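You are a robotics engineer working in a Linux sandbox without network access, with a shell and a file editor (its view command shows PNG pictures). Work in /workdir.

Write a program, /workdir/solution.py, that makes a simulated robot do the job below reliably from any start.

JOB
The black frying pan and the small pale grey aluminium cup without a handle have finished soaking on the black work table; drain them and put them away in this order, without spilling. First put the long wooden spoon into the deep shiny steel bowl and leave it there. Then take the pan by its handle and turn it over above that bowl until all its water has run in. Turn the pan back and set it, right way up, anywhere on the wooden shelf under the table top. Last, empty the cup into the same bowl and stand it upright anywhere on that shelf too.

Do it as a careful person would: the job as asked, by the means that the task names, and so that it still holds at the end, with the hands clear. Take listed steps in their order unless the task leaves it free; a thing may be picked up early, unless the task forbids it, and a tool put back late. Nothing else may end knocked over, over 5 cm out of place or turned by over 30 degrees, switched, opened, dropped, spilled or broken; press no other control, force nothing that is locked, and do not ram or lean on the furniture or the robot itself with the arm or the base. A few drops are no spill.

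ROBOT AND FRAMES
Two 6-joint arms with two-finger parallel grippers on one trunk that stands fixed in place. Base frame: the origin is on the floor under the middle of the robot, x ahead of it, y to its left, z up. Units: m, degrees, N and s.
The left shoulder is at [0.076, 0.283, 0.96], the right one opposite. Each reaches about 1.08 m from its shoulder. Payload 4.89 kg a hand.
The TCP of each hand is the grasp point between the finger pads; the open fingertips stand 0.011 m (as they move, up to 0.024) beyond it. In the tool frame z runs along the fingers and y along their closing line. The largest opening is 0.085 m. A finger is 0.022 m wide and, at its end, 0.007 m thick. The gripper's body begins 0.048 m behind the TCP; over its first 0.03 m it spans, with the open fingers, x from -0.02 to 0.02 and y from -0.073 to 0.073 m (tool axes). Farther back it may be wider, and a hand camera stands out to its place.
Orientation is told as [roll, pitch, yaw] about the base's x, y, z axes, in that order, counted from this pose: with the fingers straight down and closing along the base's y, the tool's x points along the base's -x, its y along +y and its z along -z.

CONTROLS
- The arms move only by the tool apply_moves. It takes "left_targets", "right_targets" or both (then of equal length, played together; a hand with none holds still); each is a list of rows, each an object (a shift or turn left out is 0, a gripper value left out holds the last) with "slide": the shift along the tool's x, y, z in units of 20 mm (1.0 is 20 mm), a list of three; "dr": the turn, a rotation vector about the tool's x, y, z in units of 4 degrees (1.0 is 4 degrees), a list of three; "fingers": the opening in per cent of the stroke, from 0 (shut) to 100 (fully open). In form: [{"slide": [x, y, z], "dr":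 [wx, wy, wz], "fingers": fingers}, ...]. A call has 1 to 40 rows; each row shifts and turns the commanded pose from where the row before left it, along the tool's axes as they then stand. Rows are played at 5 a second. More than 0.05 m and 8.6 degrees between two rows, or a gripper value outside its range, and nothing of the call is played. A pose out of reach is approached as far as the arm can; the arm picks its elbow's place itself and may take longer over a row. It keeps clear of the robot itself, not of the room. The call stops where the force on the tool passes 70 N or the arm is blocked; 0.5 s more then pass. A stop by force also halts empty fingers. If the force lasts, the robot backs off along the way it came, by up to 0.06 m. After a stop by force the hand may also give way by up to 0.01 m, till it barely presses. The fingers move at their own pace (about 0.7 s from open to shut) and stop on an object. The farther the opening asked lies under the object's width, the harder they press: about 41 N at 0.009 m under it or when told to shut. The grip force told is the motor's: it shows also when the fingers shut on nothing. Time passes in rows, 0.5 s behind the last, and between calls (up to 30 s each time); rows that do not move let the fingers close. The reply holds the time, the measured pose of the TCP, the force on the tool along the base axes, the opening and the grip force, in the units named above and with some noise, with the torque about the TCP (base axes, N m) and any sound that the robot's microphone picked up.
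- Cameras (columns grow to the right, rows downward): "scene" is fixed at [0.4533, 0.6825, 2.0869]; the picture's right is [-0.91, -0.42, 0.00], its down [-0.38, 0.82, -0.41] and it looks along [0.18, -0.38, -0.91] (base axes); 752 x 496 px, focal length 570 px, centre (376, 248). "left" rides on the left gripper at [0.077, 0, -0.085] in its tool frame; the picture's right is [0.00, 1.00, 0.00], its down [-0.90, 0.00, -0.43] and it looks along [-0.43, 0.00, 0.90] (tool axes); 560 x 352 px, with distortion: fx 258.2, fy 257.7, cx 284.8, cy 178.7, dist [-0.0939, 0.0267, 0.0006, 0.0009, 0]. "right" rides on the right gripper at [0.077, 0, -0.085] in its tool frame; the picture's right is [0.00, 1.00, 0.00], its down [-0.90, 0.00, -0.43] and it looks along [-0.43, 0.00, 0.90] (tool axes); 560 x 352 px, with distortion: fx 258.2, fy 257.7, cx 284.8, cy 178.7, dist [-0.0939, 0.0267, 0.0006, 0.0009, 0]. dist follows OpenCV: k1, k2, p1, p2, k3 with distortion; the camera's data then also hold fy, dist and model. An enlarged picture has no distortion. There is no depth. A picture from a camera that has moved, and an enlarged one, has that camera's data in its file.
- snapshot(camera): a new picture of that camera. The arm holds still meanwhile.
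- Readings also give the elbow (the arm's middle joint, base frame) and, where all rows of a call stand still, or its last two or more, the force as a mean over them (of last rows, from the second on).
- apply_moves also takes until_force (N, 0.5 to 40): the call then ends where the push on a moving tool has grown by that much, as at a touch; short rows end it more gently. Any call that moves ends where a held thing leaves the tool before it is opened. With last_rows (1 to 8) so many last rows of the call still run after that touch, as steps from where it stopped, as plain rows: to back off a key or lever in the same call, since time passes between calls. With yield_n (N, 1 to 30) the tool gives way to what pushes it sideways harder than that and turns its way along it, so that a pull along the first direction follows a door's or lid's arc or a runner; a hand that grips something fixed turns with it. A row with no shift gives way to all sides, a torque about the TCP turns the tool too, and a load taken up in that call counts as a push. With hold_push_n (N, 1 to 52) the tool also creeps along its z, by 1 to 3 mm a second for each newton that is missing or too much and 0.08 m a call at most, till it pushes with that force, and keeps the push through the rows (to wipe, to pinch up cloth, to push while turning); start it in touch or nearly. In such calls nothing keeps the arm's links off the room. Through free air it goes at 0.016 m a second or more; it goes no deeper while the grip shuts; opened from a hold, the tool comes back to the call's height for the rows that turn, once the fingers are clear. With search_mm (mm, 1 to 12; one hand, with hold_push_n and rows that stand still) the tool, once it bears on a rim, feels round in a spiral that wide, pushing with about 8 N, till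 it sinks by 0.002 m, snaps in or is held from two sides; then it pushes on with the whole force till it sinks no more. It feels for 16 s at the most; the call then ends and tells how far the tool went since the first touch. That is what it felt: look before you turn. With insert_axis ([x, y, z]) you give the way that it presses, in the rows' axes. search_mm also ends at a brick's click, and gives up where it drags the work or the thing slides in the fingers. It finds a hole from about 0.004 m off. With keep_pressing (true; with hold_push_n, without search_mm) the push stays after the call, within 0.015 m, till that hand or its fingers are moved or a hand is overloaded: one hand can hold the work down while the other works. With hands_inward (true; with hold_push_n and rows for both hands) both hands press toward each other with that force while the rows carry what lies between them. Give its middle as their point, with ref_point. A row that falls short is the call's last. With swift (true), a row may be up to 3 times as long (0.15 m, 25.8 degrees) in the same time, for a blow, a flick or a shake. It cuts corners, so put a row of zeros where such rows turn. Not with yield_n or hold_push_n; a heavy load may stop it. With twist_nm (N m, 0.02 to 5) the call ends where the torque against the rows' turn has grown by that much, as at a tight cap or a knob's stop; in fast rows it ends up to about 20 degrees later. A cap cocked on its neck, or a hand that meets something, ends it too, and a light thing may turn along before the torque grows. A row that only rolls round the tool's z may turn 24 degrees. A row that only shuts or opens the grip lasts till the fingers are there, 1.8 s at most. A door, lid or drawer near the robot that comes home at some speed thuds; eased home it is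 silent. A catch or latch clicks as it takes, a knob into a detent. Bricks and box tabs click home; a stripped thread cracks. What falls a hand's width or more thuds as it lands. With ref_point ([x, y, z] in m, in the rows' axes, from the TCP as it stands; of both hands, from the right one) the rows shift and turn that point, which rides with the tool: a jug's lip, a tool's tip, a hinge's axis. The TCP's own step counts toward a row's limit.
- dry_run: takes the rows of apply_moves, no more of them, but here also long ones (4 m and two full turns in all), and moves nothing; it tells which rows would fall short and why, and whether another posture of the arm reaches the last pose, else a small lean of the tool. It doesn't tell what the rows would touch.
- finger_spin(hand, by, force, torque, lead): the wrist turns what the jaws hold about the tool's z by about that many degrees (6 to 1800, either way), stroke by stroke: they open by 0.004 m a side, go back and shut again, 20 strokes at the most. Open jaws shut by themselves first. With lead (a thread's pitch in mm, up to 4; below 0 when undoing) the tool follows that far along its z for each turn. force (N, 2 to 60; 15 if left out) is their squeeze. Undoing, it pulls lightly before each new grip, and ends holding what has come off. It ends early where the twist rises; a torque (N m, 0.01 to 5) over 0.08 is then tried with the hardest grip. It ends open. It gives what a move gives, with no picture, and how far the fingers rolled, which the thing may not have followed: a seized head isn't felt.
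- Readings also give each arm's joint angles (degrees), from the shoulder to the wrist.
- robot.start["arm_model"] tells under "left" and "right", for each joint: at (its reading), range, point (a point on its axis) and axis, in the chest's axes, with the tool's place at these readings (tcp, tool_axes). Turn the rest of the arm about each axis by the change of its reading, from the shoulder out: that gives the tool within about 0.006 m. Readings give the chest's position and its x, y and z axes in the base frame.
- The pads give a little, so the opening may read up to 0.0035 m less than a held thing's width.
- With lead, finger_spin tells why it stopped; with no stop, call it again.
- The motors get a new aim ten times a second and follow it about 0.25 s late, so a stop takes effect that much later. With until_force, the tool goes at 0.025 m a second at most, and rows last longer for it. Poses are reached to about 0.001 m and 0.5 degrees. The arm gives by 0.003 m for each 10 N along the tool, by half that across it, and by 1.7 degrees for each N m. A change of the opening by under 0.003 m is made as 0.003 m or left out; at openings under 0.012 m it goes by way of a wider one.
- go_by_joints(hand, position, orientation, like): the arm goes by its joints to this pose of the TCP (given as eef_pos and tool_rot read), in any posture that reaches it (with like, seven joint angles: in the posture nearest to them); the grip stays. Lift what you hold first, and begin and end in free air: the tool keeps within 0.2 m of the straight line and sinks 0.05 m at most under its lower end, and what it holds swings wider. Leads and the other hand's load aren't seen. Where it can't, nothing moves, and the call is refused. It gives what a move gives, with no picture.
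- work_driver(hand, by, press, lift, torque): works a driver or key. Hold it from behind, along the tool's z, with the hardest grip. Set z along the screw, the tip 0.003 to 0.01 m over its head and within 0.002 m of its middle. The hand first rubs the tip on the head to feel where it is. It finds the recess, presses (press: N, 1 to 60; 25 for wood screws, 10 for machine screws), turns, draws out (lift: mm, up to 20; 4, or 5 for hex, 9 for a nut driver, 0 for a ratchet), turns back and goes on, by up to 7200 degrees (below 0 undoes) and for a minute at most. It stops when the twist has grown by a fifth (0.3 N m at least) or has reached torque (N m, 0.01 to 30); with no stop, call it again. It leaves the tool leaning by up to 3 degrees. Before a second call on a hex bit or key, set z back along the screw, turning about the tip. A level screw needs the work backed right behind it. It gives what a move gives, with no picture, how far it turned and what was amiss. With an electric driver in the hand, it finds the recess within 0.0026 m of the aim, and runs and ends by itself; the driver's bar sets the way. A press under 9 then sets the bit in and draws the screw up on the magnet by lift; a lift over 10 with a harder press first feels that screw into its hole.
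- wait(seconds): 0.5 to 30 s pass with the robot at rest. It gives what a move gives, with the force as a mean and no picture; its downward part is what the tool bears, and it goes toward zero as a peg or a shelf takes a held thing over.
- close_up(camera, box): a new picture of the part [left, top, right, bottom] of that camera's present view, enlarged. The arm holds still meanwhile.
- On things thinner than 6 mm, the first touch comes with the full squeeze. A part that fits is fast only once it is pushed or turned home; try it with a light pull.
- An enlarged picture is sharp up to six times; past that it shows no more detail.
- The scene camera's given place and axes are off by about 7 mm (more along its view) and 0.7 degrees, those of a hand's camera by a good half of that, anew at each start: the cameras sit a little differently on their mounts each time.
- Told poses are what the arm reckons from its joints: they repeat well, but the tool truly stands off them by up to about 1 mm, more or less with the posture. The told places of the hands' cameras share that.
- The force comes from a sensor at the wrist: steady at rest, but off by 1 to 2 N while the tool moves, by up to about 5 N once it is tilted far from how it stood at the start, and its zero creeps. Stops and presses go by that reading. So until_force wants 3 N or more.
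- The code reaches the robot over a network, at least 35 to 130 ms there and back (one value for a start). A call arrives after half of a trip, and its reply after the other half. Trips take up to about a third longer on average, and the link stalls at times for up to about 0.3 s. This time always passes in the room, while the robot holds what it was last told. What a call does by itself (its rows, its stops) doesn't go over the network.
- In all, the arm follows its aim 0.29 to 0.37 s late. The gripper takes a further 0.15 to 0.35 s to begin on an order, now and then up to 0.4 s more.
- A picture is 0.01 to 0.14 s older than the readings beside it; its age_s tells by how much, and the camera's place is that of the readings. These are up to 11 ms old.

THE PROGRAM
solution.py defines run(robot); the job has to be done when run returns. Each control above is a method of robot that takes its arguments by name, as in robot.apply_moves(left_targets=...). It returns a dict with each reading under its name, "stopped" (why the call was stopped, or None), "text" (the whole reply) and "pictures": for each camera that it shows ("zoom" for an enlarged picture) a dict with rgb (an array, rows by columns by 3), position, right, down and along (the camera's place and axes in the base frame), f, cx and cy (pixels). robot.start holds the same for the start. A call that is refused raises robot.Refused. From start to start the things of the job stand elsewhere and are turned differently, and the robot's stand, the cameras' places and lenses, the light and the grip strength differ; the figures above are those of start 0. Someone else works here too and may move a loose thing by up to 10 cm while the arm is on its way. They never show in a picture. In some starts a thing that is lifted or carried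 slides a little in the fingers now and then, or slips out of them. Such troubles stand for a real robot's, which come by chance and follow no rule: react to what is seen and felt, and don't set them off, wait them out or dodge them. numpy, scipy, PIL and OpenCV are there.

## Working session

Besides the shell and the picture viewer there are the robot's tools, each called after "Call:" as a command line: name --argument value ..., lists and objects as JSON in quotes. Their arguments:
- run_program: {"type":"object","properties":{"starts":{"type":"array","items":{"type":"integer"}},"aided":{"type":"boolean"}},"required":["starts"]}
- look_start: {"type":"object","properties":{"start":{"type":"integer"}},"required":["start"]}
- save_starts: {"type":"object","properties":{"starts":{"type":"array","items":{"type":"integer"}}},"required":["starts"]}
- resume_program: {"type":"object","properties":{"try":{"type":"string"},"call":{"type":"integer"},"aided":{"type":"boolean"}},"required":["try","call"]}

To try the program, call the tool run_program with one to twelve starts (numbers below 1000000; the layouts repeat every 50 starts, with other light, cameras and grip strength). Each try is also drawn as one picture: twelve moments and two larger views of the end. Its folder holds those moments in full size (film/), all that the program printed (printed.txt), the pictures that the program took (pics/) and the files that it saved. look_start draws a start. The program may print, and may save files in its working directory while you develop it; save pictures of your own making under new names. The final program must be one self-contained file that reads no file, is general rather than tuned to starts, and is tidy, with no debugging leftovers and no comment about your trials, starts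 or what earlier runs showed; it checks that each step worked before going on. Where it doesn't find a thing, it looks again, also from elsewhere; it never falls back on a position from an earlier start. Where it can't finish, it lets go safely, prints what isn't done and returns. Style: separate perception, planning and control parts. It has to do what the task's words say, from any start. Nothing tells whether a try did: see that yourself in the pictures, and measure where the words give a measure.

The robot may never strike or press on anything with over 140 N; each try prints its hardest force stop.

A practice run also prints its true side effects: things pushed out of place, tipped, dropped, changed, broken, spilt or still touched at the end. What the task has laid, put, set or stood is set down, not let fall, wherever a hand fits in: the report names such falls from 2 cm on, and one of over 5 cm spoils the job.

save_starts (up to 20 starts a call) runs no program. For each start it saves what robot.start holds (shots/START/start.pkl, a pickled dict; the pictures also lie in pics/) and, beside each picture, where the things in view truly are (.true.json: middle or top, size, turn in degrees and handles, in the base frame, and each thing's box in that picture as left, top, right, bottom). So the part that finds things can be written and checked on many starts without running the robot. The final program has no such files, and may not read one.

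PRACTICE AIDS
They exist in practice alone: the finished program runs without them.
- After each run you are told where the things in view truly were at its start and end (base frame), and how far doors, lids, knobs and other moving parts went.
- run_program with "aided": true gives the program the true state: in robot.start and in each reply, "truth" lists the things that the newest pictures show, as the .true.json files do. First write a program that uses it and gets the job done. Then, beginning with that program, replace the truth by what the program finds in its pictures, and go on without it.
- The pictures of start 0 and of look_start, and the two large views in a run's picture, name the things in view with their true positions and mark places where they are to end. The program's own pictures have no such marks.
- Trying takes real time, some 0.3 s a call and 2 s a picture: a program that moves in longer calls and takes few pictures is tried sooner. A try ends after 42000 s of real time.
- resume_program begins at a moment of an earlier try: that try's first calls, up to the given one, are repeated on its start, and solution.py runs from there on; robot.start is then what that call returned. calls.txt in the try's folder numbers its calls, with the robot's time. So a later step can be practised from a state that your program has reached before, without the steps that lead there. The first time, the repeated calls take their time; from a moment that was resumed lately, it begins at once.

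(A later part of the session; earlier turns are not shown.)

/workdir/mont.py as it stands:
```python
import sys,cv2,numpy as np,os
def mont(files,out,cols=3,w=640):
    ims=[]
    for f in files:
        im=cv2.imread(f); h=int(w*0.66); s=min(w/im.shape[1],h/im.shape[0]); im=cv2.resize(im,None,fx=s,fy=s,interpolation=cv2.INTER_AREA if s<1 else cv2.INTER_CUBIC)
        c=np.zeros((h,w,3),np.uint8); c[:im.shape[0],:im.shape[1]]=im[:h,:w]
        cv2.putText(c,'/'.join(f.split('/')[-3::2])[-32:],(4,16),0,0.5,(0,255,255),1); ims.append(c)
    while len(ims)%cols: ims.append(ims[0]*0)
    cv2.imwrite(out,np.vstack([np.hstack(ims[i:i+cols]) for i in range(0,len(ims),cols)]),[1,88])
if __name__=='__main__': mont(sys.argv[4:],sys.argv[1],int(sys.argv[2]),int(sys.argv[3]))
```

Call:
run_program --starts '[79,71,53,60,32,16]' --aided true

```text
start 79: the program ran to its end; ended at 316 s after 133 calls; force stops 0; side effects: none; picture: runs/047_start79/film.png
truly, at the start (base frame, m): wooden spoon middle [0.731, 0.5, 0.984], turned -90.0 degrees; deep steel bowl middle [0.656, 0.235, 0.978], turned -1.0 degrees; frying pan middle [0.818, 0.5, 0.971], turned 0.0 degrees; aluminium cup middle [0.742, 0.073, 0.968], turned 21.0 degrees
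truly, at the end (base frame, m): wooden spoon middle [0.679, 0.301, 1.035], turned -111.0 degrees; deep steel bowl middle [0.655, 0.233, 0.978], turned 0.0 degrees; frying pan middle [0.761, 0.231, 0.468], turned -130.0 degrees; work table shelf top [1.0, 0.59, 0.425], turned -90.0 degrees; aluminium cup middle [0.773, 0.504, 0.465], turned 7.0 degrees; walnut middle [0.904, 0.787, 0.445], turned 97.0 degrees; walnut middle [0.945, 0.778, 0.445], turned 147.0 degrees; walnut middle [0.929, 0.804, 0.445], turned 177.0 degrees; walnut middle [0.976, 0.783, 0.445], turned 81.0 degrees; walnut middle [0.999, 0.763, 0.445], turned 63.0 degrees; walnut middle [0.967, 0.809, 0.459], turned 164.0 degrees; red basket middle [0.97, 0.83, 0.46], turned -90.0 degrees; walnut middle [1.013, 0.805, 0.445], turned 45.0 degrees; walnut middle [1.034, 0.786, 0.445], turned -135.0 degrees
truly, parts that move: cherry stoner plunger slides from 0 (shut) to 22 (open) mm: -0 at the start, -0 to -0 on the way, -0 at the end; nutcracker lever turns from 0 (shut) to 80 (open) degrees: 0 at the start, 0 to 0 on the way, 0 at the end
on fit0.05 NONE cpu0.2
  #25 apply t=45.8 real=7/3.2 | l F[-0.8, 1.1, -0.4] T[-0.15, -0.13, -0.06] o10.6 stopped in row 12 (left hand): the force on the tool changed by as muc
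   t=133 #60 take r F[1.6, -1.5, -3.3] o21.3 g25 | l F[-2.2, 2.0, 1.7] o19.8 g25 | in hand [[0, 1, 0], [0, 0, 1]] tilt0 foot0.928
   t=137 #62 carry r F[2.8, 1.8, 2.2] o21.7 g25 | l F[-2.8, 0.4, -13.6] o19.8 g24 | in hand [[0, 1, -2], [0, 0, 2]] tilt1 foot0.951
   t=140 #64 carry r F[3.5, 0.4, 1.7] o21.7 g25 | l F[-2.9, 1.8, -13.6] o19.8 g25 | in hand [[-1, 2, 0], [0, 0, 1]] tilt0 foot0.962
   t=156 #68 carry r F[2.2, 1.8, 3.1] o21.7 g25 | l F[-2.4, 0.9, -14.8] o19.4 g25 | in hand [[0, 1, 0], [0, 0, 0]] tilt2 foot1.182
   t=160 #71 carry r F[2.5, 3.7, 2.2] o21.7 g25 | l F[-2.5, -1.4, -13.2] o19.4 g25 | in hand [[-1, 1, 0], [0, -1, 1]] tilt2 foot1.053
   t=160 #74 within_reach 61 245 298 132
  #75 apply t=169.6 real=119/9.3 | l F[-5.5, -1.1, -13.8] T[-0.1, 0.29, -0.36] o19.8 
   t=183 #78 wait r F[4.3, 5.8, 2.1] o21.3 g25 | l F[-2.9, -3.7, -15.6] o19.4 g24 | in hand [[-1, -13, 9], [-1, -1, -1]] tilt133 foot0.976
  #80 apply t=190.0 real=125/6.7 | l F[-5.3, -1.8, -11.7] T[-0.06, 0.03, -0.37] o18.6 
   t=197 #81 carry r F[0.6, -0.5, 3.8] o21.7 g25 | l F[-0.6, 2.8, -13.8] o18.6 g25 | in hand [[-1, -25, 0], [-2, -2, 0]] tilt0 foot1.056
   t=197 #82 pour r F[0.6, -0.5, 3.8] o21.7 g25 | l F[-0.6, 2.8, -13.8] o18.6 g25 | in hand [[-1, -25, 0], [-2, -2, 0]] tilt0 foot1.056
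   t=199 #84 carry r F[0.8, -0.4, 1.9] o21.7 g24 | l F[-1.3, 2.9, -13.5] o18.6 g26 | in hand [[-1, -23, 0], [-1, -1, 1]] tilt1 foot1.094
   t=224 #88 carry r F[-2.4, 0.4, 2.7] o21.7 g25 | l F[0.5, 2.4, -13.2] o18.6 g24 | in hand [[-1, -22, 0], [-2, -2, 0]] tilt3 foot0.465
  #90 apply t=228.4 real=73/4.0 | l F[-1.1, 1.4, -9.7] T[-0.36, 0.11, 0.1] o18.6 stopped in row 16 (left hand): the force on the tool changed by as muc
   t=230 #91 carry r F[1.4, 0.2, -1.2] o21.3 g24 | l F[-3.1, 2.1, -3.4] o18.6 g25 | in hand [[-1, -24, 3], [-1, -2, 1]] tilt1 foot0.421
   t=275 #116 within_reach -90 15.0 15.0 125
   t=288 #119 wait l F[-2.3, 2.7, -0.2] o71.4 g21 | in hand [[-2, 2, 2]] tilt121 foot1.065
   t=294 #122 pour l F[-1.5, 2.0, 0.0] o70.7 g20 | in hand [[-2, -1, 2]] tilt2 foot1.05
  #130 apply t=311.8 real=51/2.3 | l F[-1.7, 1.5, 0.3] T[0.01, 0.08, -0.1] o69.9 stopped in row 8 (left hand): the force on the tool changed by as much
Done: the spoon is in the bowl, and the pan and the cup stand drained on the shelf.
real 3749 sim 316

start 71: the program ran to its end; ended at 318 s after 136 calls; force stops 0; side effects: none; picture: runs/047_start71/film.png
truly, at the start (base frame, m): wooden spoon middle [0.731, 0.5, 0.984], turned -90.0 degrees; deep steel bowl middle [0.672, 0.233, 0.978], turned -10.0 degrees; frying pan middle [0.818, 0.5, 0.971], turned 0.0 degrees; aluminium cup middle [0.629, -0.188, 0.968], turned -2.0 degrees
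truly, at the end (base frame, m): wooden spoon middle [0.713, 0.291, 1.035], turned -124.0 degrees; deep steel bowl middle [0.673, 0.231, 0.978], turned -14.0 degrees; frying pan middle [0.773, 0.201, 0.468], turned -137.0 degrees; work table shelf top [1.0, 0.59, 0.425], turned -90.0 degrees; aluminium cup middle [0.768, 0.456, 0.465], turned 7.0 degrees; walnut middle [0.945, 0.778, 0.445], turned 147.0 degrees; walnut middle [0.976, 0.783, 0.445], turned 81.0 degrees; walnut middle [0.999, 0.763, 0.445], turned 63.0 degrees
truly, parts that move: cherry stoner plunger slides from 0 (shut) to 22 (open) mm: -0 at the start, -0 to -0 on the way, -0 at the end; nutcracker lever turns from 0 (shut) to 80 (open) degrees: 0 at the start, 0 to 0 on the way, 0 at the end
6 NONE  cpu0.1
   t=135 #62 take r F[2.2, 0.3, -1.7] o21.3 g42 | l F[0.0, -4.2, -1.0] o19.2 g42 | in hand [[-2, -4, 0], [-2, -1, 0]] tilt0 foot0.928
   t=139 #64 carry r F[3.7, 2.8, 3.5] o21.3 g42 | l F[-0.6, -6.1, -16.1] o19.2 g42 | in hand [[-2, -4, -1], [-2, -1, 2]] tilt2 foot0.95
   t=142 #66 carry r F[3.8, 1.1, 4.3] o21.3 g41 | l F[-0.7, -4.2, -16.5] o19.2 g42 | in hand [[-2, -4, 0], [-2, -1, 0]] tilt0 foot0.963
   t=157 #70 carry r F[2.6, 2.4, 4.1] o21.3 g42 | l F[-1.3, -4.4, -16.4] o19.2 g42 | in hand [[-3, -3, 0], [-2, -3, 0]] tilt0 foot1.186
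   t=162 #73 carry r F[2.0, 1.2, 4.2] o21.3 g42 | l F[-1.2, -5.0, -16.0] o19.2 g42 | in hand [[-2, -4, 0], [-2, -1, 0]] tilt0 foot1.056
   t=162 #76 within_reach 57 225 310 132
  #78 apply t=179.5 real=214/8.8 | l F[3.7, -11.2, -12.8] T[-0.34, 0.24, 0.23] o18.7 
   t=184 #80 wait r F[3.2, 7.4, 2.2] o21.3 g42 | l F[1.6, -9.7, -14.5] o18.5 g41 | in hand [[-4, -17, 7], [-4, 0, -2]] tilt134 foot0.974
  #82 apply t=191.3 real=128/7.0 | l F[-2.9, -12.3, -14.5] T[-0.25, -0.04, 0.51] o18.5 
   t=198 #83 carry r F[8.1, 4.7, 2.9] o21.3 g42 | l F[-6.1, -7.5, -14.3] o18.5 g42 | in hand [[-2, -23, 1], [-2, -2, 0]] tilt7 foot1.04
   t=198 #84 pour r F[8.1, 4.7, 2.9] o21.3 g42 | l F[-6.1, -7.5, -14.3] o18.5 g42 | in hand [[-2, -23, 1], [-2, -2, 0]] tilt7 foot1.04
   t=200 #86 carry r F[6.9, 4.3, 2.5] o21.3 g42 | l F[-6.0, -7.3, -14.5] o18.5 g42 | in hand [[-4, -20, -1], [-6, -3, -1]] tilt6 foot1.08
   t=222 #89 carry r F[6.7, 6.5, 2.9] o21.3 g42 | l F[-5.6, -8.9, -13.7] o18.7 g42 | in hand [[-6, -7, -2], [-6, -1, -1]] tilt7 foot0.454
  #91 apply t=225.3 real=57/2.9 | l F[-3.0, -5.2, -12.2] T[-0.25, 0.4, 0.63] o18.7 stopped in row 12 (left hand): the force on the tool changed by as muc
   t=227 #92 carry r F[3.7, 3.7, -0.4] o21.3 g42 | l F[-3.7, -7.6, -7.4] o18.7 g42 | in hand [[-6, -8, 0], [-5, -1, 0]] tilt7 foot0.42
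   t=229 #94 carry r F[3.0, 3.9, 0.2] o21.3 g42 | l F[-2.0, -7.3, -6.4] o18.7 g42 | in hand [[-5, -8, 1], [-5, -1, 0]] tilt7 foot0.419
   t=279 #120 within_reach -90 -15.0 -15.0 125
   t=292 #123 wait l F[-1.6, -4.7, -1.9] o70.7 g41 | in hand [[-4, 0, 4]] tilt124 foot1.066
   t=298 #126 pour l F[-0.6, -3.5, -1.6] o70.5 g41 | in hand [[-3, 0, 3]] tilt5 foot1.047
  #133 apply t=313.1 real=55/2.5 | l F[-0.3, -3.8, 0.9] T[0.19, 0.04, 0.46] o68.9 stopped in row 9 (left hand): the force on the tool changed by as much
Done: the spoon is in the bowl, and the pan and the cup stand drained on the shelf.
real 3584 sim 317

start 53: the program ran to its end; ended at 332 s after 136 calls; force stops 0; side effects: none; picture: runs/047_start53/film.png
truly, at the start (base frame, m): wooden spoon middle [0.731, 0.5, 0.984], turned -90.0 degrees; deep steel bowl middle [0.717, 0.196, 0.978], turned 155.0 degrees; frying pan middle [0.818, 0.5, 0.971], turned 0.0 degrees; aluminium cup middle [0.657, -0.13, 0.968], turned 71.0 degrees
truly, at the end (base frame, m): wooden spoon middle [0.765, 0.251, 1.034], turned -130.0 degrees; deep steel bowl middle [0.718, 0.196, 0.978], turned 155.0 degrees; frying pan middle [0.765, 0.223, 0.468], turned -129.0 degrees; work table shelf top [1.0, 0.59, 0.425], turned -90.0 degrees; aluminium cup middle [0.786, 0.497, 0.465], turned 54.0 degrees; walnut middle [0.904, 0.786, 0.445], turned 97.0 degrees; walnut middle [0.945, 0.777, 0.445], turned 147.0 degrees; walnut middle [0.93, 0.804, 0.445], turned 177.0 degrees; walnut middle [0.976, 0.782, 0.445], turned 81.0 degrees; walnut middle [0.999, 0.763, 0.445], turned 63.0 degrees; walnut middle [0.967, 0.809, 0.459], turned 164.0 degrees; red basket middle [0.97, 0.83, 0.46], turned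 -90.0 degrees; walnut middle [1.013, 0.805, 0.445], turned 45.0 degrees; walnut middle [1.034, 0.785, 0.445], turned -135.0 degrees
truly, parts that move: cherry stoner plunger slides from 0 (shut) to 22 (open) mm: -0 at the start, -0 to -0 on the way, -0 at the end; press lever turns from 0 (shut) to 62 (open) degrees: 0 at the start, 0 to 0 on the way, 0 at the end; nutcracker lever turns from 0 (shut) to 80 (open) degrees: 0 at the start, 0 to 0 on the way, 0 at the end
 0.06] o10.7 stopped in row 12 (left hand): the force on the tool changed by as muc
   t=52 #30 fit_spoon fit0.29 NONE cpu2.7
   t=143 #61 take r F[-3.7, -0.3, 1.1] o21.1 g34 | l F[0.7, -1.0, 3.6] o19.6 g33 | in hand [[2, -3, 0], [3, -1, 1]] tilt0 foot0.928
   t=148 #63 carry r F[-1.0, 2.3, 8.0] o21.5 g33 | l F[-0.5, -1.6, -12.8] o19.6 g34 | in hand [[2, -2, -1], [3, -2, 2]] tilt1 foot0.95
   t=151 #65 carry r F[-2.7, 1.8, 7.4] o21.5 g34 | l F[0.4, -0.7, -12.7] o19.6 g34 | in hand [[2, -3, 0], [3, -1, 1]] tilt0 foot0.962
   t=165 #69 carry r F[-4.7, 1.4, 7.2] o21.5 g34 | l F[2.5, -0.7, -11.3] o19.6 g34 | in hand [[0, 2, -1], [1, -1, 1]] tilt2 foot1.18
   t=170 #72 carry r F[-3.9, 1.3, 10.1] o21.5 g34 | l F[2.0, -1.3, -14.1] o19.6 g34 | in hand [[1, -2, 0], [2, -1, 1]] tilt2 foot1.051
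   t=170 #75 within_reach 61 245 285 132
  #76 apply t=179.4 real=155/9.4 | l F[-1.0, -3.5, -10.5] T[-0.43, 0.48, 0.12] o19.6 
   t=193 #79 wait r F[-0.9, 4.0, 8.8] o21.1 g34 | l F[-0.9, -3.7, -14.3] o19.6 g34 | in hand [[3, -14, 8], [3, 3, -1]] tilt127 foot0.971
   t=206 #82 carry r F[-0.6, 2.8, 7.8] o21.1 g34 | l F[-0.6, -2.6, -10.5] o18.9 g34 | in hand [[2, -21, 2], [2, 1, 1]] tilt9 foot1.036
   t=206 #83 pour r F[-0.6, 2.8, 7.8] o21.1 g34 | l F[-0.6, -2.6, -10.5] o18.9 g34 | in hand [[2, -21, 2], [2, 1, 1]] tilt9 foot1.036
   t=208 #85 carry r F[-0.6, 1.8, 6.8] o21.1 g34 | l F[-1.3, -2.1, -10.6] o18.9 g34 | in hand [[1, -19, 0], [1, 1, 0]] tilt10 foot1.074
   t=235 #89 carry r F[-1.3, 3.0, 6.3] o21.1 g34 | l F[0.3, -2.3, -9.9] o18.9 g34 | in hand [[1, -19, -1], [1, 2, 0]] tilt10 foot0.45
  #91 apply t=238.5 real=68/3.2 | l F[-0.3, -1.7, -6.5] T[-0.18, 0.34, -0.02] o19.2 stopped in row 12 (left hand): the force on the tool changed by as muc
   t=240 #92 carry r F[-1.6, 4.0, 2.3] o21.1 g34 | l F[-1.5, -3.3, -2.4] o19.2 g34 | in hand [[2, -20, 3], [0, 2, 0]] tilt9 foot0.417
   t=243 #94 carry r F[-1.8, 4.3, 2.2] o21.1 g34 | l F[-1.6, -4.1, 0.1] o19.2 g33 | in hand [[2, -20, 3], [1, 1, 1]] tilt9 foot0.414
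   t=289 #119 within_reach -90 -15.0 -15.0 125
   t=302 #122 wait l F[0.9, 0.0, 2.3] o75.9 g33 | in hand [[-1, -1, -2]] tilt125 foot1.073
   t=309 #125 pour l F[1.0, -1.1, 1.5] o74.7 g30 | in hand [[-1, 0, 1]] tilt1 foot1.049
  #133 apply t=327.1 real=55/2.3 | l F[0.7, -0.6, 1.3] T[0.02, 0.27, 0.08] o69.9 stopped in row 7 (left hand): the force on the tool changed by as much
Done: the spoon is in the bowl, and the pan and the cup stand drained on the shelf.
real 4072 sim 332

start 60: the program ran to its end; ended at 333 s after 141 calls; force stops 0; side effects: none; picture: runs/047_start60/film.png
truly, at the start (base frame, m): wooden spoon middle [0.731, 0.5, 0.984], turned -90.0 degrees; deep steel bowl middle [0.723, 0.116, 0.978], turned -163.0 degrees; frying pan middle [0.818, 0.5, 0.971], turned 0.0 degrees; aluminium cup middle [0.685, -0.183, 0.968], turned 173.0 degrees
truly, at the end (base frame, m): wooden spoon middle [0.77, 0.177, 1.033], turned -127.0 degrees; deep steel bowl middle [0.725, 0.119, 0.978], turned -167.0 degrees; frying pan middle [0.777, 0.213, 0.468], turned -133.0 degrees; work table shelf top [1.0, 0.59, 0.425], turned -90.0 degrees; aluminium cup middle [0.785, 0.497, 0.465], turned 178.0 degrees; walnut middle [0.904, 0.787, 0.445], turned 97.0 degrees; walnut middle [0.945, 0.778, 0.445], turned 147.0 degrees; walnut middle [0.929, 0.804, 0.445], turned 177.0 degrees; walnut middle [0.976, 0.783, 0.445], turned 81.0 degrees; walnut middle [0.999, 0.763, 0.445], turned 63.0 degrees; walnut middle [0.967, 0.809, 0.459], turned 164.0 degrees; red basket middle [0.97, 0.83, 0.46], turned -90.0 degrees; walnut middle [1.013, 0.805, 0.445], turned 45.0 degrees; walnut middle [1.034, 0.786, 0.445], turned -135.0 degrees
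truly, parts that move: cherry stoner plunger slides from 0 (shut) to 22 (open) mm: -0 at the start, -0 to -0 on the way, -0 at the end; press lever turns from 0 (shut) to 62 (open) degrees: 0 at the start, 0 to 0 on the way, 0 at the end; nutcracker lever turns from 0 (shut) to 80 (open) degrees: 0 at the start, 0 to 0 on the way, 0 at the end
, -0.03] o10.3 stopped in row 12 (left hand): the force on the tool changed by as muc
   t=62 #36 fit_spoon fit0.28 NONE cpu2.0
   t=146 #66 take r F[-1.9, 4.3, 4.1] o21.1 g43 | l F[-5.8, 2.2, -1.9] o19.7 g43 | in hand [[3, 2, 0], [3, 3, 0]] tilt0 foot0.928
   t=150 #68 carry r F[-1.6, 4.6, 9.1] o21.6 g43 | l F[-5.2, 2.3, -16.4] o19.7 g43 | in hand [[2, 2, -5], [3, 3, 1]] tilt1 foot0.95
   t=153 #70 carry r F[-2.2, 4.2, 8.2] o21.6 g43 | l F[-4.9, 2.0, -16.4] o19.7 g43 | in hand [[3, 2, 0], [3, 3, 0]] tilt0 foot0.962
   t=167 #74 carry r F[-2.6, 5.7, 11.9] o21.1 g42 | l F[-4.0, 0.2, -18.6] o19.7 g43 | in hand [[2, -7, 4], [3, 2, 0]] tilt1 foot1.184
   t=172 #77 carry r F[-0.7, 5.9, 10.8] o21.1 g42 | l F[-5.4, 1.3, -17.3] o19.7 g42 | in hand [[2, -5, 0], [2, 1, 0]] tilt1 foot1.055
   t=172 #80 within_reach 57 235 285 132
  #81 apply t=181.7 real=140/9.3 | l F[-6.7, -0.6, -16.9] T[-0.07, 0.25, -0.42] o19.7 
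   t=195 #84 wait r F[0.0, 7.5, 9.9] o21.1 g43 | l F[-5.1, -1.4, -10.6] o19.7 g43 | in hand [[1, -9, 5], [0, 9, -1]] tilt130 foot0.977
   t=208 #87 carry r F[-0.7, 5.7, 12.4] o21.1 g43 | l F[-5.4, 1.0, -17.7] o19.7 g43 | in hand [[2, -14, 1], [1, 8, 0]] tilt1 foot1.055
   t=208 #88 pour r F[-0.7, 5.7, 12.4] o21.1 g43 | l F[-5.4, 1.0, -17.7] o19.7 g43 | in hand [[2, -14, 1], [1, 8, 0]] tilt1 foot1.055
   t=211 #90 carry r F[-1.0, 4.5, 10.9] o21.1 g43 | l F[-6.1, 1.9, -17.3] o19.7 g43 | in hand [[2, -12, 0], [2, 9, 0]] tilt1 foot1.095
   t=237 #94 carry r F[-4.6, 4.0, 12.0] o21.1 g43 | l F[-3.7, 3.3, -17.9] o19.2 g42 | in hand [[-1, -9, -3], [-1, 6, 0]] tilt3 foot0.463
  #96 apply t=240.4 real=71/3.7 | l F[-5.3, 2.9, -13.3] T[-0.57, -0.1, 0.01] o19.2 stopped in row 15 (left hand): the force on the tool changed by as muc
   t=242 #97 carry r F[-3.0, 5.7, 6.4] o21.1 g43 | l F[-5.4, 1.3, -9.4] o19.2 g43 | in hand [[0, -9, -1], [-1, 6, 0]] tilt1 foot0.424
   t=244 #99 carry r F[-2.4, 4.2, 6.1] o21.1 g43 | l F[-5.6, 2.0, -4.0] o19.2 g43 | in hand [[0, -9, 0], [-1, 6, 1]] tilt0 foot0.424
   t=291 #124 within_reach -90 -15.0 -15.0 125
   t=304 #127 wait l F[-5.4, 2.5, -3.2] o74.9 g42 | in hand [[-2, 1, 3]] tilt125 foot1.068
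   t=310 #130 pour l F[-3.5, 2.3, -2.8] o74.9 g42 | in hand [[-2, 0, 1]] tilt1 foot1.049
  #138 apply t=328.6 real=51/2.4 | l F[-3.3, 2.7, -2.5] T[-0.25, -0.25, -0.26] o74.4 stopped in row 8 (left hand): the force on the tool changed by as much
Done: the spoon is in the bowl, and the pan and the cup stand drained on the shelf.
real 3867 sim 333

start 32: the program ran to its end; ended at 325 s after 134 calls; force stops 0; side effects: none; picture: runs/047_start32/film.png
truly, at the start (base frame, m): wooden spoon middle [0.731, 0.7, 0.984], turned -90.0 degrees; deep steel bowl middle [0.79, 0.426, 0.978], turned 76.0 degrees; frying pan middle [0.818, 0.7, 0.971], turned 0.0 degrees; work table shelf top [1.0, 0.79, 0.425], turned -90.0 degrees; aluminium cup middle [0.666, 0.182, 0.968], turned 175.0 degrees
truly, at the end (base frame, m): wooden spoon middle [0.835, 0.481, 1.035], turned -130.0 degrees; deep steel bowl middle [0.789, 0.425, 0.978], turned 76.0 degrees; frying pan middle [0.783, 0.415, 0.468], turned -141.0 degrees; work table shelf top [1.0, 0.79, 0.425], turned -90.0 degrees; aluminium cup middle [0.785, 0.673, 0.465], turned 159.0 degrees; walnut middle [0.905, 0.986, 0.445], turned 97.0 degrees; walnut middle [0.945, 0.977, 0.445], turned 147.0 degrees; walnut middle [0.93, 1.004, 0.445], turned 177.0 degrees; walnut middle [0.908, 1.029, 0.445], turned 172.0 degrees; walnut middle [0.976, 0.982, 0.445], turned 81.0 degrees; walnut middle [0.999, 0.963, 0.445], turned 63.0 degrees; walnut middle [0.967, 1.009, 0.459], turned 164.0 degrees; walnut middle [0.948, 1.032, 0.445], turned -46.0 degrees; walnut middle [0.925, 1.05, 0.462], turned -130.0 degrees; walnut middle [0.905, 1.067, 0.445], turned -91.0 degrees; red basket middle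 [0.97, 1.03, 0.46], turned -90.0 degrees
truly, parts that move: cherry stoner plunger slides from 0 (shut) to 22 (open) mm: -0 at the start, -0 to -0 on the way, -0 at the end; press lever turns from 0 (shut) to 62 (open) degrees: 0 at the start, 0 to 0 on the way, 0 at the end; nutcracker lever turns from 0 (shut) to 80 (open) degrees: 0 at the start, 0 to 0 on the way, 0 at the end
hand): the force on the tool changed by as muc
   t=148 #61 take r F[0.9, -4.4, 3.1] o30.8 g40 | l F[-0.8, 1.1, -3.7] o19.6 g40 | in hand [[1, 1, 0], [1, 0, 0]] tilt0 foot0.928
   t=153 #63 carry r F[1.3, -2.7, 9.3] o30.4 g40 | l F[-0.7, -0.4, -20.3] o19.6 g40 | in hand [[1, 1, -3], [0, 0, 3]] tilt1 foot0.952
   t=156 #65 carry r F[1.9, -2.5, 8.4] o30.4 g40 | l F[-0.9, 0.2, -19.4] o19.6 g40 | in hand [[1, 1, 0], [1, 0, 1]] tilt0 foot0.961
   t=169 #69 carry r F[-0.8, 0.1, 9.5] o30.4 g40 | l F[0.7, -0.3, -21.5] o19.6 g40 | in hand [[1, -2, 2], [1, -1, 2]] tilt0 foot1.188
   t=173 #72 carry r F[0.5, -0.5, 10.2] o30.4 g40 | l F[-0.2, 0.3, -21.7] o19.6 g40 | in hand [[0, 1, 1], [1, 0, 1]] tilt1 foot1.054
   t=173 #75 within_reach 53 225 298 120
  #76 apply t=182.6 real=120/9.2 | l F[-0.2, -1.3, -21.3] T[-0.31, -0.27, -0.22] o19.6 
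   t=195 #79 wait r F[4.0, 1.7, 7.5] o30.4 g39 | l F[-2.0, -5.6, -14.4] o19.6 g39 | in hand [[-1, -2, 4], [0, 1, -4]] tilt119 foot0.986
  #81 apply t=201.7 real=115/6.4 | l F[-1.2, -1.7, -16.7] T[0.01, -0.39, -0.07] o19.3 
   t=208 #82 carry r F[4.0, 0.7, 8.3] o30.4 g40 | l F[-3.8, -1.9, -19.4] o19.3 g40 | in hand [[0, -3, 1], [1, 0, 0]] tilt1 foot1.054
   t=208 #83 pour r F[4.0, 0.7, 8.3] o30.4 g40 | l F[-3.8, -1.9, -19.4] o19.3 g40 | in hand [[0, -3, 1], [1, 0, 0]] tilt1 foot1.054
   t=210 #85 carry r F[2.2, 0.1, 8.2] o30.4 g40 | l F[-2.6, -1.1, -20.0] o19.3 g40 | in hand [[-2, -3, 0], [0, -1, 0]] tilt0 foot1.096
   t=231 #88 carry r F[7.6, 3.5, 6.7] o30.4 g40 | l F[-8.5, -3.6, -17.8] o19.3 g39 | in hand [[-3, 3, 0], [-2, 2, 0]] tilt0 foot0.474
  #90 apply t=234.9 real=74/4.0 | l F[-3.7, -2.2, -16.8] T[-0.74, -0.1, 0.01] o19.3 stopped in row 16 (left hand): the force on the tool changed by as muc
   t=237 #91 carry r F[4.1, 2.4, 3.4] o30.4 g40 | l F[-4.6, -3.2, -13.6] o19.3 g39 | in hand [[-4, 4, 1], [-3, 2, 1]] tilt0 foot0.425
   t=239 #93 carry r F[3.6, 1.3, 5.2] o30.4 g40 | l F[-6.4, -4.6, -6.4] o19.3 g40 | in hand [[-3, 3, 4], [-2, 2, 2]] tilt1 foot0.423
   t=285 #118 within_reach -90 0.0 0.0 125
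   t=298 #121 wait l F[-0.9, 1.0, -5.6] o76.3 g39 | in hand [[1, 1, -1]] tilt125 foot1.074
   t=304 #124 pour l F[-0.3, 2.2, -4.3] o76.3 g39 | in hand [[1, -1, -1]] tilt1 foot1.048
  #131 apply t=320.4 real=47/2.2 | l F[-1.0, 2.0, -4.2] T[-0.13, -0.55, -0.22] o76.0 stopped in row 8 (left hand): the force on the tool changed by as much
Done: the spoon is in the bowl, and the pan and the cup stand drained on the shelf.
real 3584 sim 325

start 16: the program ran to its end; ended at 324 s after 136 calls; force stops 0; side effects: none; picture: runs/047_start16/film.png
truly, at the start (base frame, m): wooden spoon middle [0.731, 0.5, 0.984], turned -90.0 degrees; deep steel bowl middle [0.805, 0.246, 0.978], turned -87.0 degrees; frying pan middle [0.818, 0.5, 0.971], turned 0.0 degrees; aluminium cup middle [0.671, 0.026, 0.968], turned 154.0 degrees
truly, at the end (base frame, m): wooden spoon middle [0.867, 0.298, 1.031], turned -142.0 degrees; deep steel bowl middle [0.808, 0.252, 0.978], turned -97.0 degrees; frying pan middle [0.776, 0.209, 0.468], turned -137.0 degrees; work table shelf top [1.0, 0.59, 0.425], turned -90.0 degrees; aluminium cup middle [0.79, 0.465, 0.465], turned 148.0 degrees; walnut middle [0.945, 0.777, 0.445], turned 147.0 degrees; walnut middle [0.976, 0.782, 0.445], turned 81.0 degrees; walnut middle [0.999, 0.763, 0.445], turned 63.0 degrees; red basket middle [0.97, 0.83, 0.46], turned -90.0 degrees; walnut middle [1.013, 0.805, 0.445], turned 45.0 degrees
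truly, parts that move: cherry stoner plunger slides from 0 (shut) to 22 (open) mm: -0 at the start, -0 to -0 on the way, -0 at the end; press lever turns from 0 (shut) to 62 (open) degrees: 0 at the start, 0 to 0 on the way, 0 at the end; nutcracker lever turns from 0 (shut) to 80 (open) degrees: 0 at the start, 0 to 0 on the way, 0 at the end
 the force on the tool changed by as muc
   t=142 #61 take r F[2.1, 0.6, 0.5] o21.1 g26 | l F[-3.6, 2.3, -4.4] o19.5 g27 | in hand [[4, -2, 0], [5, -2, 1]] tilt0 foot0.928
   t=147 #63 carry r F[3.8, 1.5, 5.2] o21.8 g26 | l F[-3.7, 2.1, -18.1] o19.5 g27 | in hand [[5, 0, -1], [5, -2, 2]] tilt1 foot0.95
   t=150 #65 carry r F[2.6, 1.0, 4.7] o21.8 g27 | l F[-2.5, 2.4, -18.5] o19.5 g26 | in hand [[4, -2, 1], [4, -2, 1]] tilt0 foot0.964
   t=164 #69 carry r F[-1.0, -1.8, 5.4] o21.8 g27 | l F[1.0, 5.3, -17.5] o19.5 g27 | in hand [[5, 0, -1], [5, -3, -1]] tilt1 foot1.184
   t=168 #72 carry r F[-0.3, -1.4, 6.7] o21.8 g27 | l F[0.3, 3.9, -18.9] o19.5 g27 | in hand [[4, -3, -1], [5, -3, 1]] tilt1 foot1.052
   t=168 #75 within_reach 57 245 285 120
  #76 apply t=177.5 real=138/9.2 | l F[-1.5, 0.3, -17.7] T[0.09, -0.21, -0.32] o19.5 
   t=190 #79 wait r F[3.5, 2.4, 6.1] o21.1 g27 | l F[-1.7, -4.5, -18.7] o19.5 g26 | in hand [[5, -9, 6], [5, 0, 1]] tilt120 foot0.982
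  #81 apply t=196.3 real=113/6.0 | l F[-3.6, -0.6, -16.3] T[0.25, -0.11, -0.23] o19.5 
   t=202 #82 carry r F[2.6, 0.1, 5.4] o21.1 g27 | l F[-2.0, 3.6, -16.5] o19.2 g27 | in hand [[3, -14, 0], [4, -3, 1]] tilt4 foot1.046
   t=202 #83 pour r F[2.6, 0.1, 5.4] o21.1 g27 | l F[-2.0, 3.6, -16.5] o19.2 g27 | in hand [[3, -14, 0], [4, -3, 1]] tilt4 foot1.046
   t=204 #85 carry r F[1.9, -1.2, 4.7] o21.1 g26 | l F[-1.6, 4.0, -17.0] o19.2 g27 | in hand [[3, -9, -1], [3, -2, 0]] tilt5 foot1.084
   t=230 #89 carry r F[1.7, 1.2, 5.9] o21.1 g27 | l F[-3.0, 1.9, -17.0] o19.2 g27 | in hand [[4, -10, 1], [4, -4, 1]] tilt8 foot0.456
  #91 apply t=233.2 real=62/3.3 | l F[-2.0, 3.7, -14.5] T[-0.16, 0.03, -0.4] o19.2 stopped in row 12 (left hand): the force on the tool changed by as muc
   t=235 #92 carry r F[3.0, -0.7, 2.0] o21.1 g27 | l F[-3.8, 2.4, -10.9] o19.2 g27 | in hand [[4, -10, 3], [5, -4, 2]] tilt7 foot0.419
   t=237 #94 carry r F[3.0, -2.0, 1.5] o21.1 g26 | l F[-4.2, 3.1, -7.5] o19.2 g27 | in hand [[5, -9, 3], [5, -4, 2]] tilt7 foot0.417
   t=284 #119 within_reach -90 -15.0 -15.0 125
   t=297 #122 wait l F[-0.6, 4.1, -3.6] o73.6 g26 | in hand [[-1, 3, 0]] tilt125 foot1.067
   t=303 #125 pour l F[-0.7, 3.4, -2.4] o73.6 g26 | in hand [[-1, -1, -2]] tilt1 foot1.046
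  #133 apply t=320.0 real=57/2.2 | l F[-0.3, 3.8, -2.4] T[-0.08, -0.19, -0.46] o73.3 stopped in row 7 (left hand): the force on the tool changed by as much
Done: the spoon is in the bowl, and the pan and the cup stand drained on the shelf.
real 3909 sim 324
```

```bash
cd /workdir; for f in r m s ro; do echo "== $f"; cut -c1-300 /tmp/mock_$f.txt; done; grep -n "" runs/047_start53/calls.txt | sed -n 84,96p | cut -c1-110; ls runs/047_start53/pics | grep png | tr '\n' ' ' | cut -c400-1000
```

```text
== r
112 G1 FAIL off0.2 b[0.661 0.228] c[ 0.77  -0.183] t14 cpu30  #11 noroom stand the pan on the shelf -0.017 right/stand -0.017@0/3 | #11 noroom turn the pan 0.006 left/joints 0.008@0/5 | #11 Trouble: there is no room to turn the pan | #20 Not done: put the spoon into the bowl; drain the pan and set i
59 of 60
== m
80 of 80
== s
40 of 40
== ro
402 G1 FAIL off0.2 b[0.645 0.132] c[ 0.758 -0.032] t39 cpu47  #11 noroom stand the pan on the shelf -0.017 right/stand -0.017@0/3 | #32 noroom turn the pan 0.008 left/table 0.008@1/5 | #32 Trouble: there is no room to turn the pan | #45 Not done: drain the pan and set it on the shelf; empty the cup 
403 G1 FAIL off0.2 b[0.697 0.245] c[ 0.785 -0.187] t41 cpu26  #11 noroom turn the pan 0.008 right/table 0.009@1/5 | #33 noroom turn the pan 0.007 right/table 0.007@1/5 | #33 noroom turn the pan 0.008 left/table 0.008@1/5 | #33 Trouble: there is no room to turn the pan | #51 Not done: drain the pan a
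404 G1 FAIL off0.3 b[0.721 0.153] c[ 0.721 -0.015] t437 cpu126  #11 noroom stand the pan on the shelf -0.067 right/stand -0.067@0/3 | #11 noroom stand the pan on the shelf 0.000 load/right leg 0.000@0/3 | #83 Trouble: there is no room to stand the pan on the shelf | #176 Not done: drain the pan and 
405 G0 FAIL off-0.1 b[0.677 0.208] c[0.786 0.07 ] t40 cpu26  #32 Trouble: there is no room to move the left arm | #44 noroom move the left arm 0.007 left/joints 0.007@29/30 | #44 Not done: drain the pan and set it on the shelf; empty the cup and sta
406 G1 FAIL off0.3 b[0.771 0.249] c[0.79 0.09] t14 cpu16  #11 noroom turn the pan 0.002 left/joints 0.002@0/5 | #11 noroom turn the pan -0.020 right/joints -0.020@1/5 | #11 noroom turn the pan over -0.020 right/joints -0.020@6/13 | #11 Trouble: there is no room to turn the pan over | #20 Not done: p
407 G0 FAIL off-0.2 b[0.686 0.247] c[ 0.709 -0.159] t13 cpu18  #11 Trouble: there is no room to slide the pan | #20 noroom slide the pan -0.008 left/joints -0.008@0/20 | #20 Not done: put the spoon into the bowl; drain the pan and set it on the
408 G0 FAIL off-0.1 b[0.7   0.248] c[0.719 0.003] t41 cpu26  #32 Trouble: there is no room to move the left arm | #46 noroom move the left arm 0.007 left/joints 0.007@29/30 | #46 Not done: drain the pan and set it on the shelf; empty the cup and sta
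409 G1 FAIL off-0.2 b[0.704 0.111] c[ 0.784 -0.108] t13 cpu16  #11 noroom turn the pan over -0.020 left/joints -0.020@0/13 | #11 Trouble: there is no room to turn the pan over | #20 Not done: put the spoon into the bowl; drain the pan and set it on the
410 G0 FAIL off-0.1 b[0.798 0.23 ] c[ 0.701 -0.012] t41 cpu25  #32 Trouble: there is no room to move the left arm | #45 noroom move the left arm 0.007 left/joints 0.007@29/30 | #45 Not done: drain the pan and set it on the shelf; empty the cup and sta
411 G0 FAIL off-0.1 b[0.703 0.187] c[ 0.738 -0.161] t40 cpu25  #32 Trouble: there is no room to move the left arm | #44 noroom move the left arm 0.006 left/joints 0.006@29/30 | #44 Not done: drain the pan and set it on the shelf; empty the cup and sta
412 G1 FAIL off0.3 b[0.81  0.199] c[0.616 0.138] t14 cpu19  #11 noroom turn the pan 0.007 right/table 0.007@1/5 | #11 noroom turn the pan 0.005 left/joints 0.005@0/5 | #11 Trouble: there is no room to turn the pan | #20 Not done: put the spoon into the bowl; drain the pan and set it on the
413 G0 FAIL off-0.1 b[0.728 0.114] c[0.626 0.24 ] t40 cpu25  #32 Trouble: there is no room to move the left arm | #44 noroom move the left arm 0.007 left/joints 0.007@29/30 | #44 Not done: drain the pan and set it on the shelf; empty the cup and sta
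414 G1 FAIL off0.3 b[0.739 0.187] c[0.711 0.01 ] t300 cpu153  #11 noroom turn the pan 0.006 right/table 0.006@1/5 | #11 noroom stand the pan on the shelf 0.000 load/right leg 0.000@0/3 | #79 Trouble: the pan does not come within reach of both hands | #226 Not done: drain the pan and set it on the sh
415 G0 FAIL off-0.1 b[0.807 0.14 ] c[ 0.693 -0.058] t42 cpu25  #32 Trouble: there is no room to move the left arm | #46 noroom move the left arm 0.007 left/joints 0.007@29/30 | #46 Not done: drain the pan and set it on the shelf; empty the cup and sta
417 G0 FAIL off-0.2 b[0.718 0.223] c[0.689 0.076] t13 cpu17  #11 Trouble: there is no room to slide the pan | #20 noroom slide the pan -0.008 left/joints -0.008@0/20 | #20 Not done: put the spoon into the bowl; drain the pan and set it on the
421 G0 FAIL off-0.2 b[0.677 0.148] c[ 0.778 -0.157] t13 cpu17  #11 Trouble: there is no room to slide the pan | #20 noroom slide the pan -0.008 left/joints -0.008@0/20 | #20 Not done: put the spoon into the bowl; drain the pan and set it on the
422 G0 FAIL off-0.1 b[0.764 0.168] c[ 0.659 -0.122] t41 cpu25  #32 Trouble: there is no room to move the left arm | #45 noroom move the left arm 0.007 left/joints 0.007@29/30 | #45 Not done: drain the pan and set it on the shelf; empty the cup and sta
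424 G0 FAIL off-0.1 b[0.749 0.118] c[ 0.756 -0.044] t42 cpu25  #32 Trouble: there is no room to move the left arm | #45 noroom move the left arm 0.007 left/joints 0.007@29/30 | #45 Not done: drain the pan and set it on the shelf; empty the cup and sta
425 G0 FAIL off-0.1 b[0.693 0.212] c[0.748 0.077] t40 cpu25  #32 Trouble: there is no room to move the left arm | #45 noroom move the left arm 0.007 left/joints 0.007@29/30 | #45 Not done: drain the pan and set it on the shelf; empty the cup and sta
426 G1 FAIL off-0.2 b[0.697 0.134] c[ 0.761 -0.111] t13 cpu25  #11 noroom turn the pan over 0.007 right/joints 0.007@0/13 | #11 noroom slide the pan -0.008 left/joints -0.008@0/20 | #11 Trouble: there is no room to slide the pan | #20 Not done: put the spoon into the bowl; drain the pan and set it o
427 G1 FAIL off0.3 b[0.813 0.22 ] c[ 0.743 -0.039] t14 cpu15  #11 noroom turn the pan 0.005 right/table 0.005@1/5 | #11 noroom turn the pan 0.008 left/table 0.008@1/5 | #11 noroom turn the pan over -0.020 right/joints -0.020@6/13 | #11 Trouble: there is no room to turn the pan over | #20 Not done: p
428 G0 FAIL off-0.1 b[0.743 0.234] c[0.631 0.087] t40 cpu26  #32 Trouble: there is no room to move the left arm | #45 noroom move the left arm 0.007 left/joints 0.007@29/30 | #45 Not done: drain the pan and set it on the shelf; empty the cup and sta
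429 G0 FAIL off-0.2 b[0.648 0.207] c[0.788 0.007] t13 cpu17  #11 Trouble: there is no room to slide the pan | #20 noroom slide the pan -0.008 left/joints -0.008@0/20 | #20 Not done: put the spoon into the bowl; drain the pan and set it on the
7 of 30
84:84 206.5 s snapshot
85:85 208.5 s apply_moves
86:86 208.8 s snapshot
87:87 221.2 s apply_moves
88:88 228.3 s apply_moves
89:89 235.3 s apply_moves
90:90 235.4 s snapshot
91:91 238.5 s apply_moves
92:92 240.5 s apply_moves
93:93 240.6 s snapshot
94:94 242.7 s apply_moves
95:95 242.8 s snapshot
96:96 245.3 s apply_moves
.png 080_right.png 083_right.png 085_right.png 086_zoom.png 090_right.png 091_zoom.png 094_right.png 095_zoom.png 103_right.png 107_right.png 108_right.png 110_right.png 116_right.png 119_right.png 121_right.png 126_right.png 128_right.png 129_zoom.png 132_left.png 134_left.png 137_left.png 139_left.png 140_left.png 143_left.png 144_left.png 145_right.png 147_left.png 153_left.png 155_left.png 156_left.png 160_left.png 161_left.png 163_left.png 167_left.png 
```

```bash
cd /workdir; python3 mont.py v/a.jpg 3 500 runs/047_start53/pics/{094,103,108,110,116,121}_right.png
```

```text
(no output)
```

View /workdir/v/a.jpg

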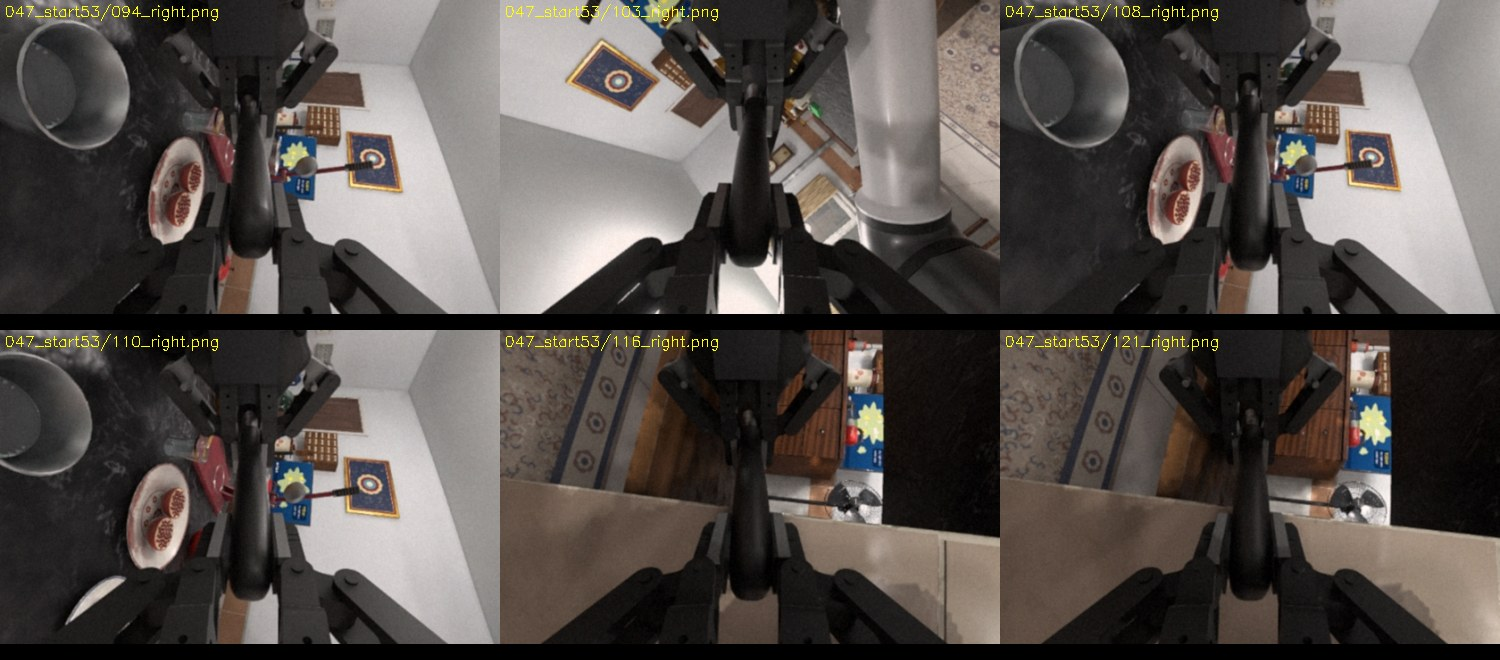

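```bash
cd /workdir; python3 mont.py v/a.jpg 2 700 runs/047_start53/pics/095_zoom.png $(ls runs/047_start71/pics/09*_zoom.png | tail -1) $(ls runs/047_start53/film/* | sed -n '8p;9p')
```

```text
(no output)
```

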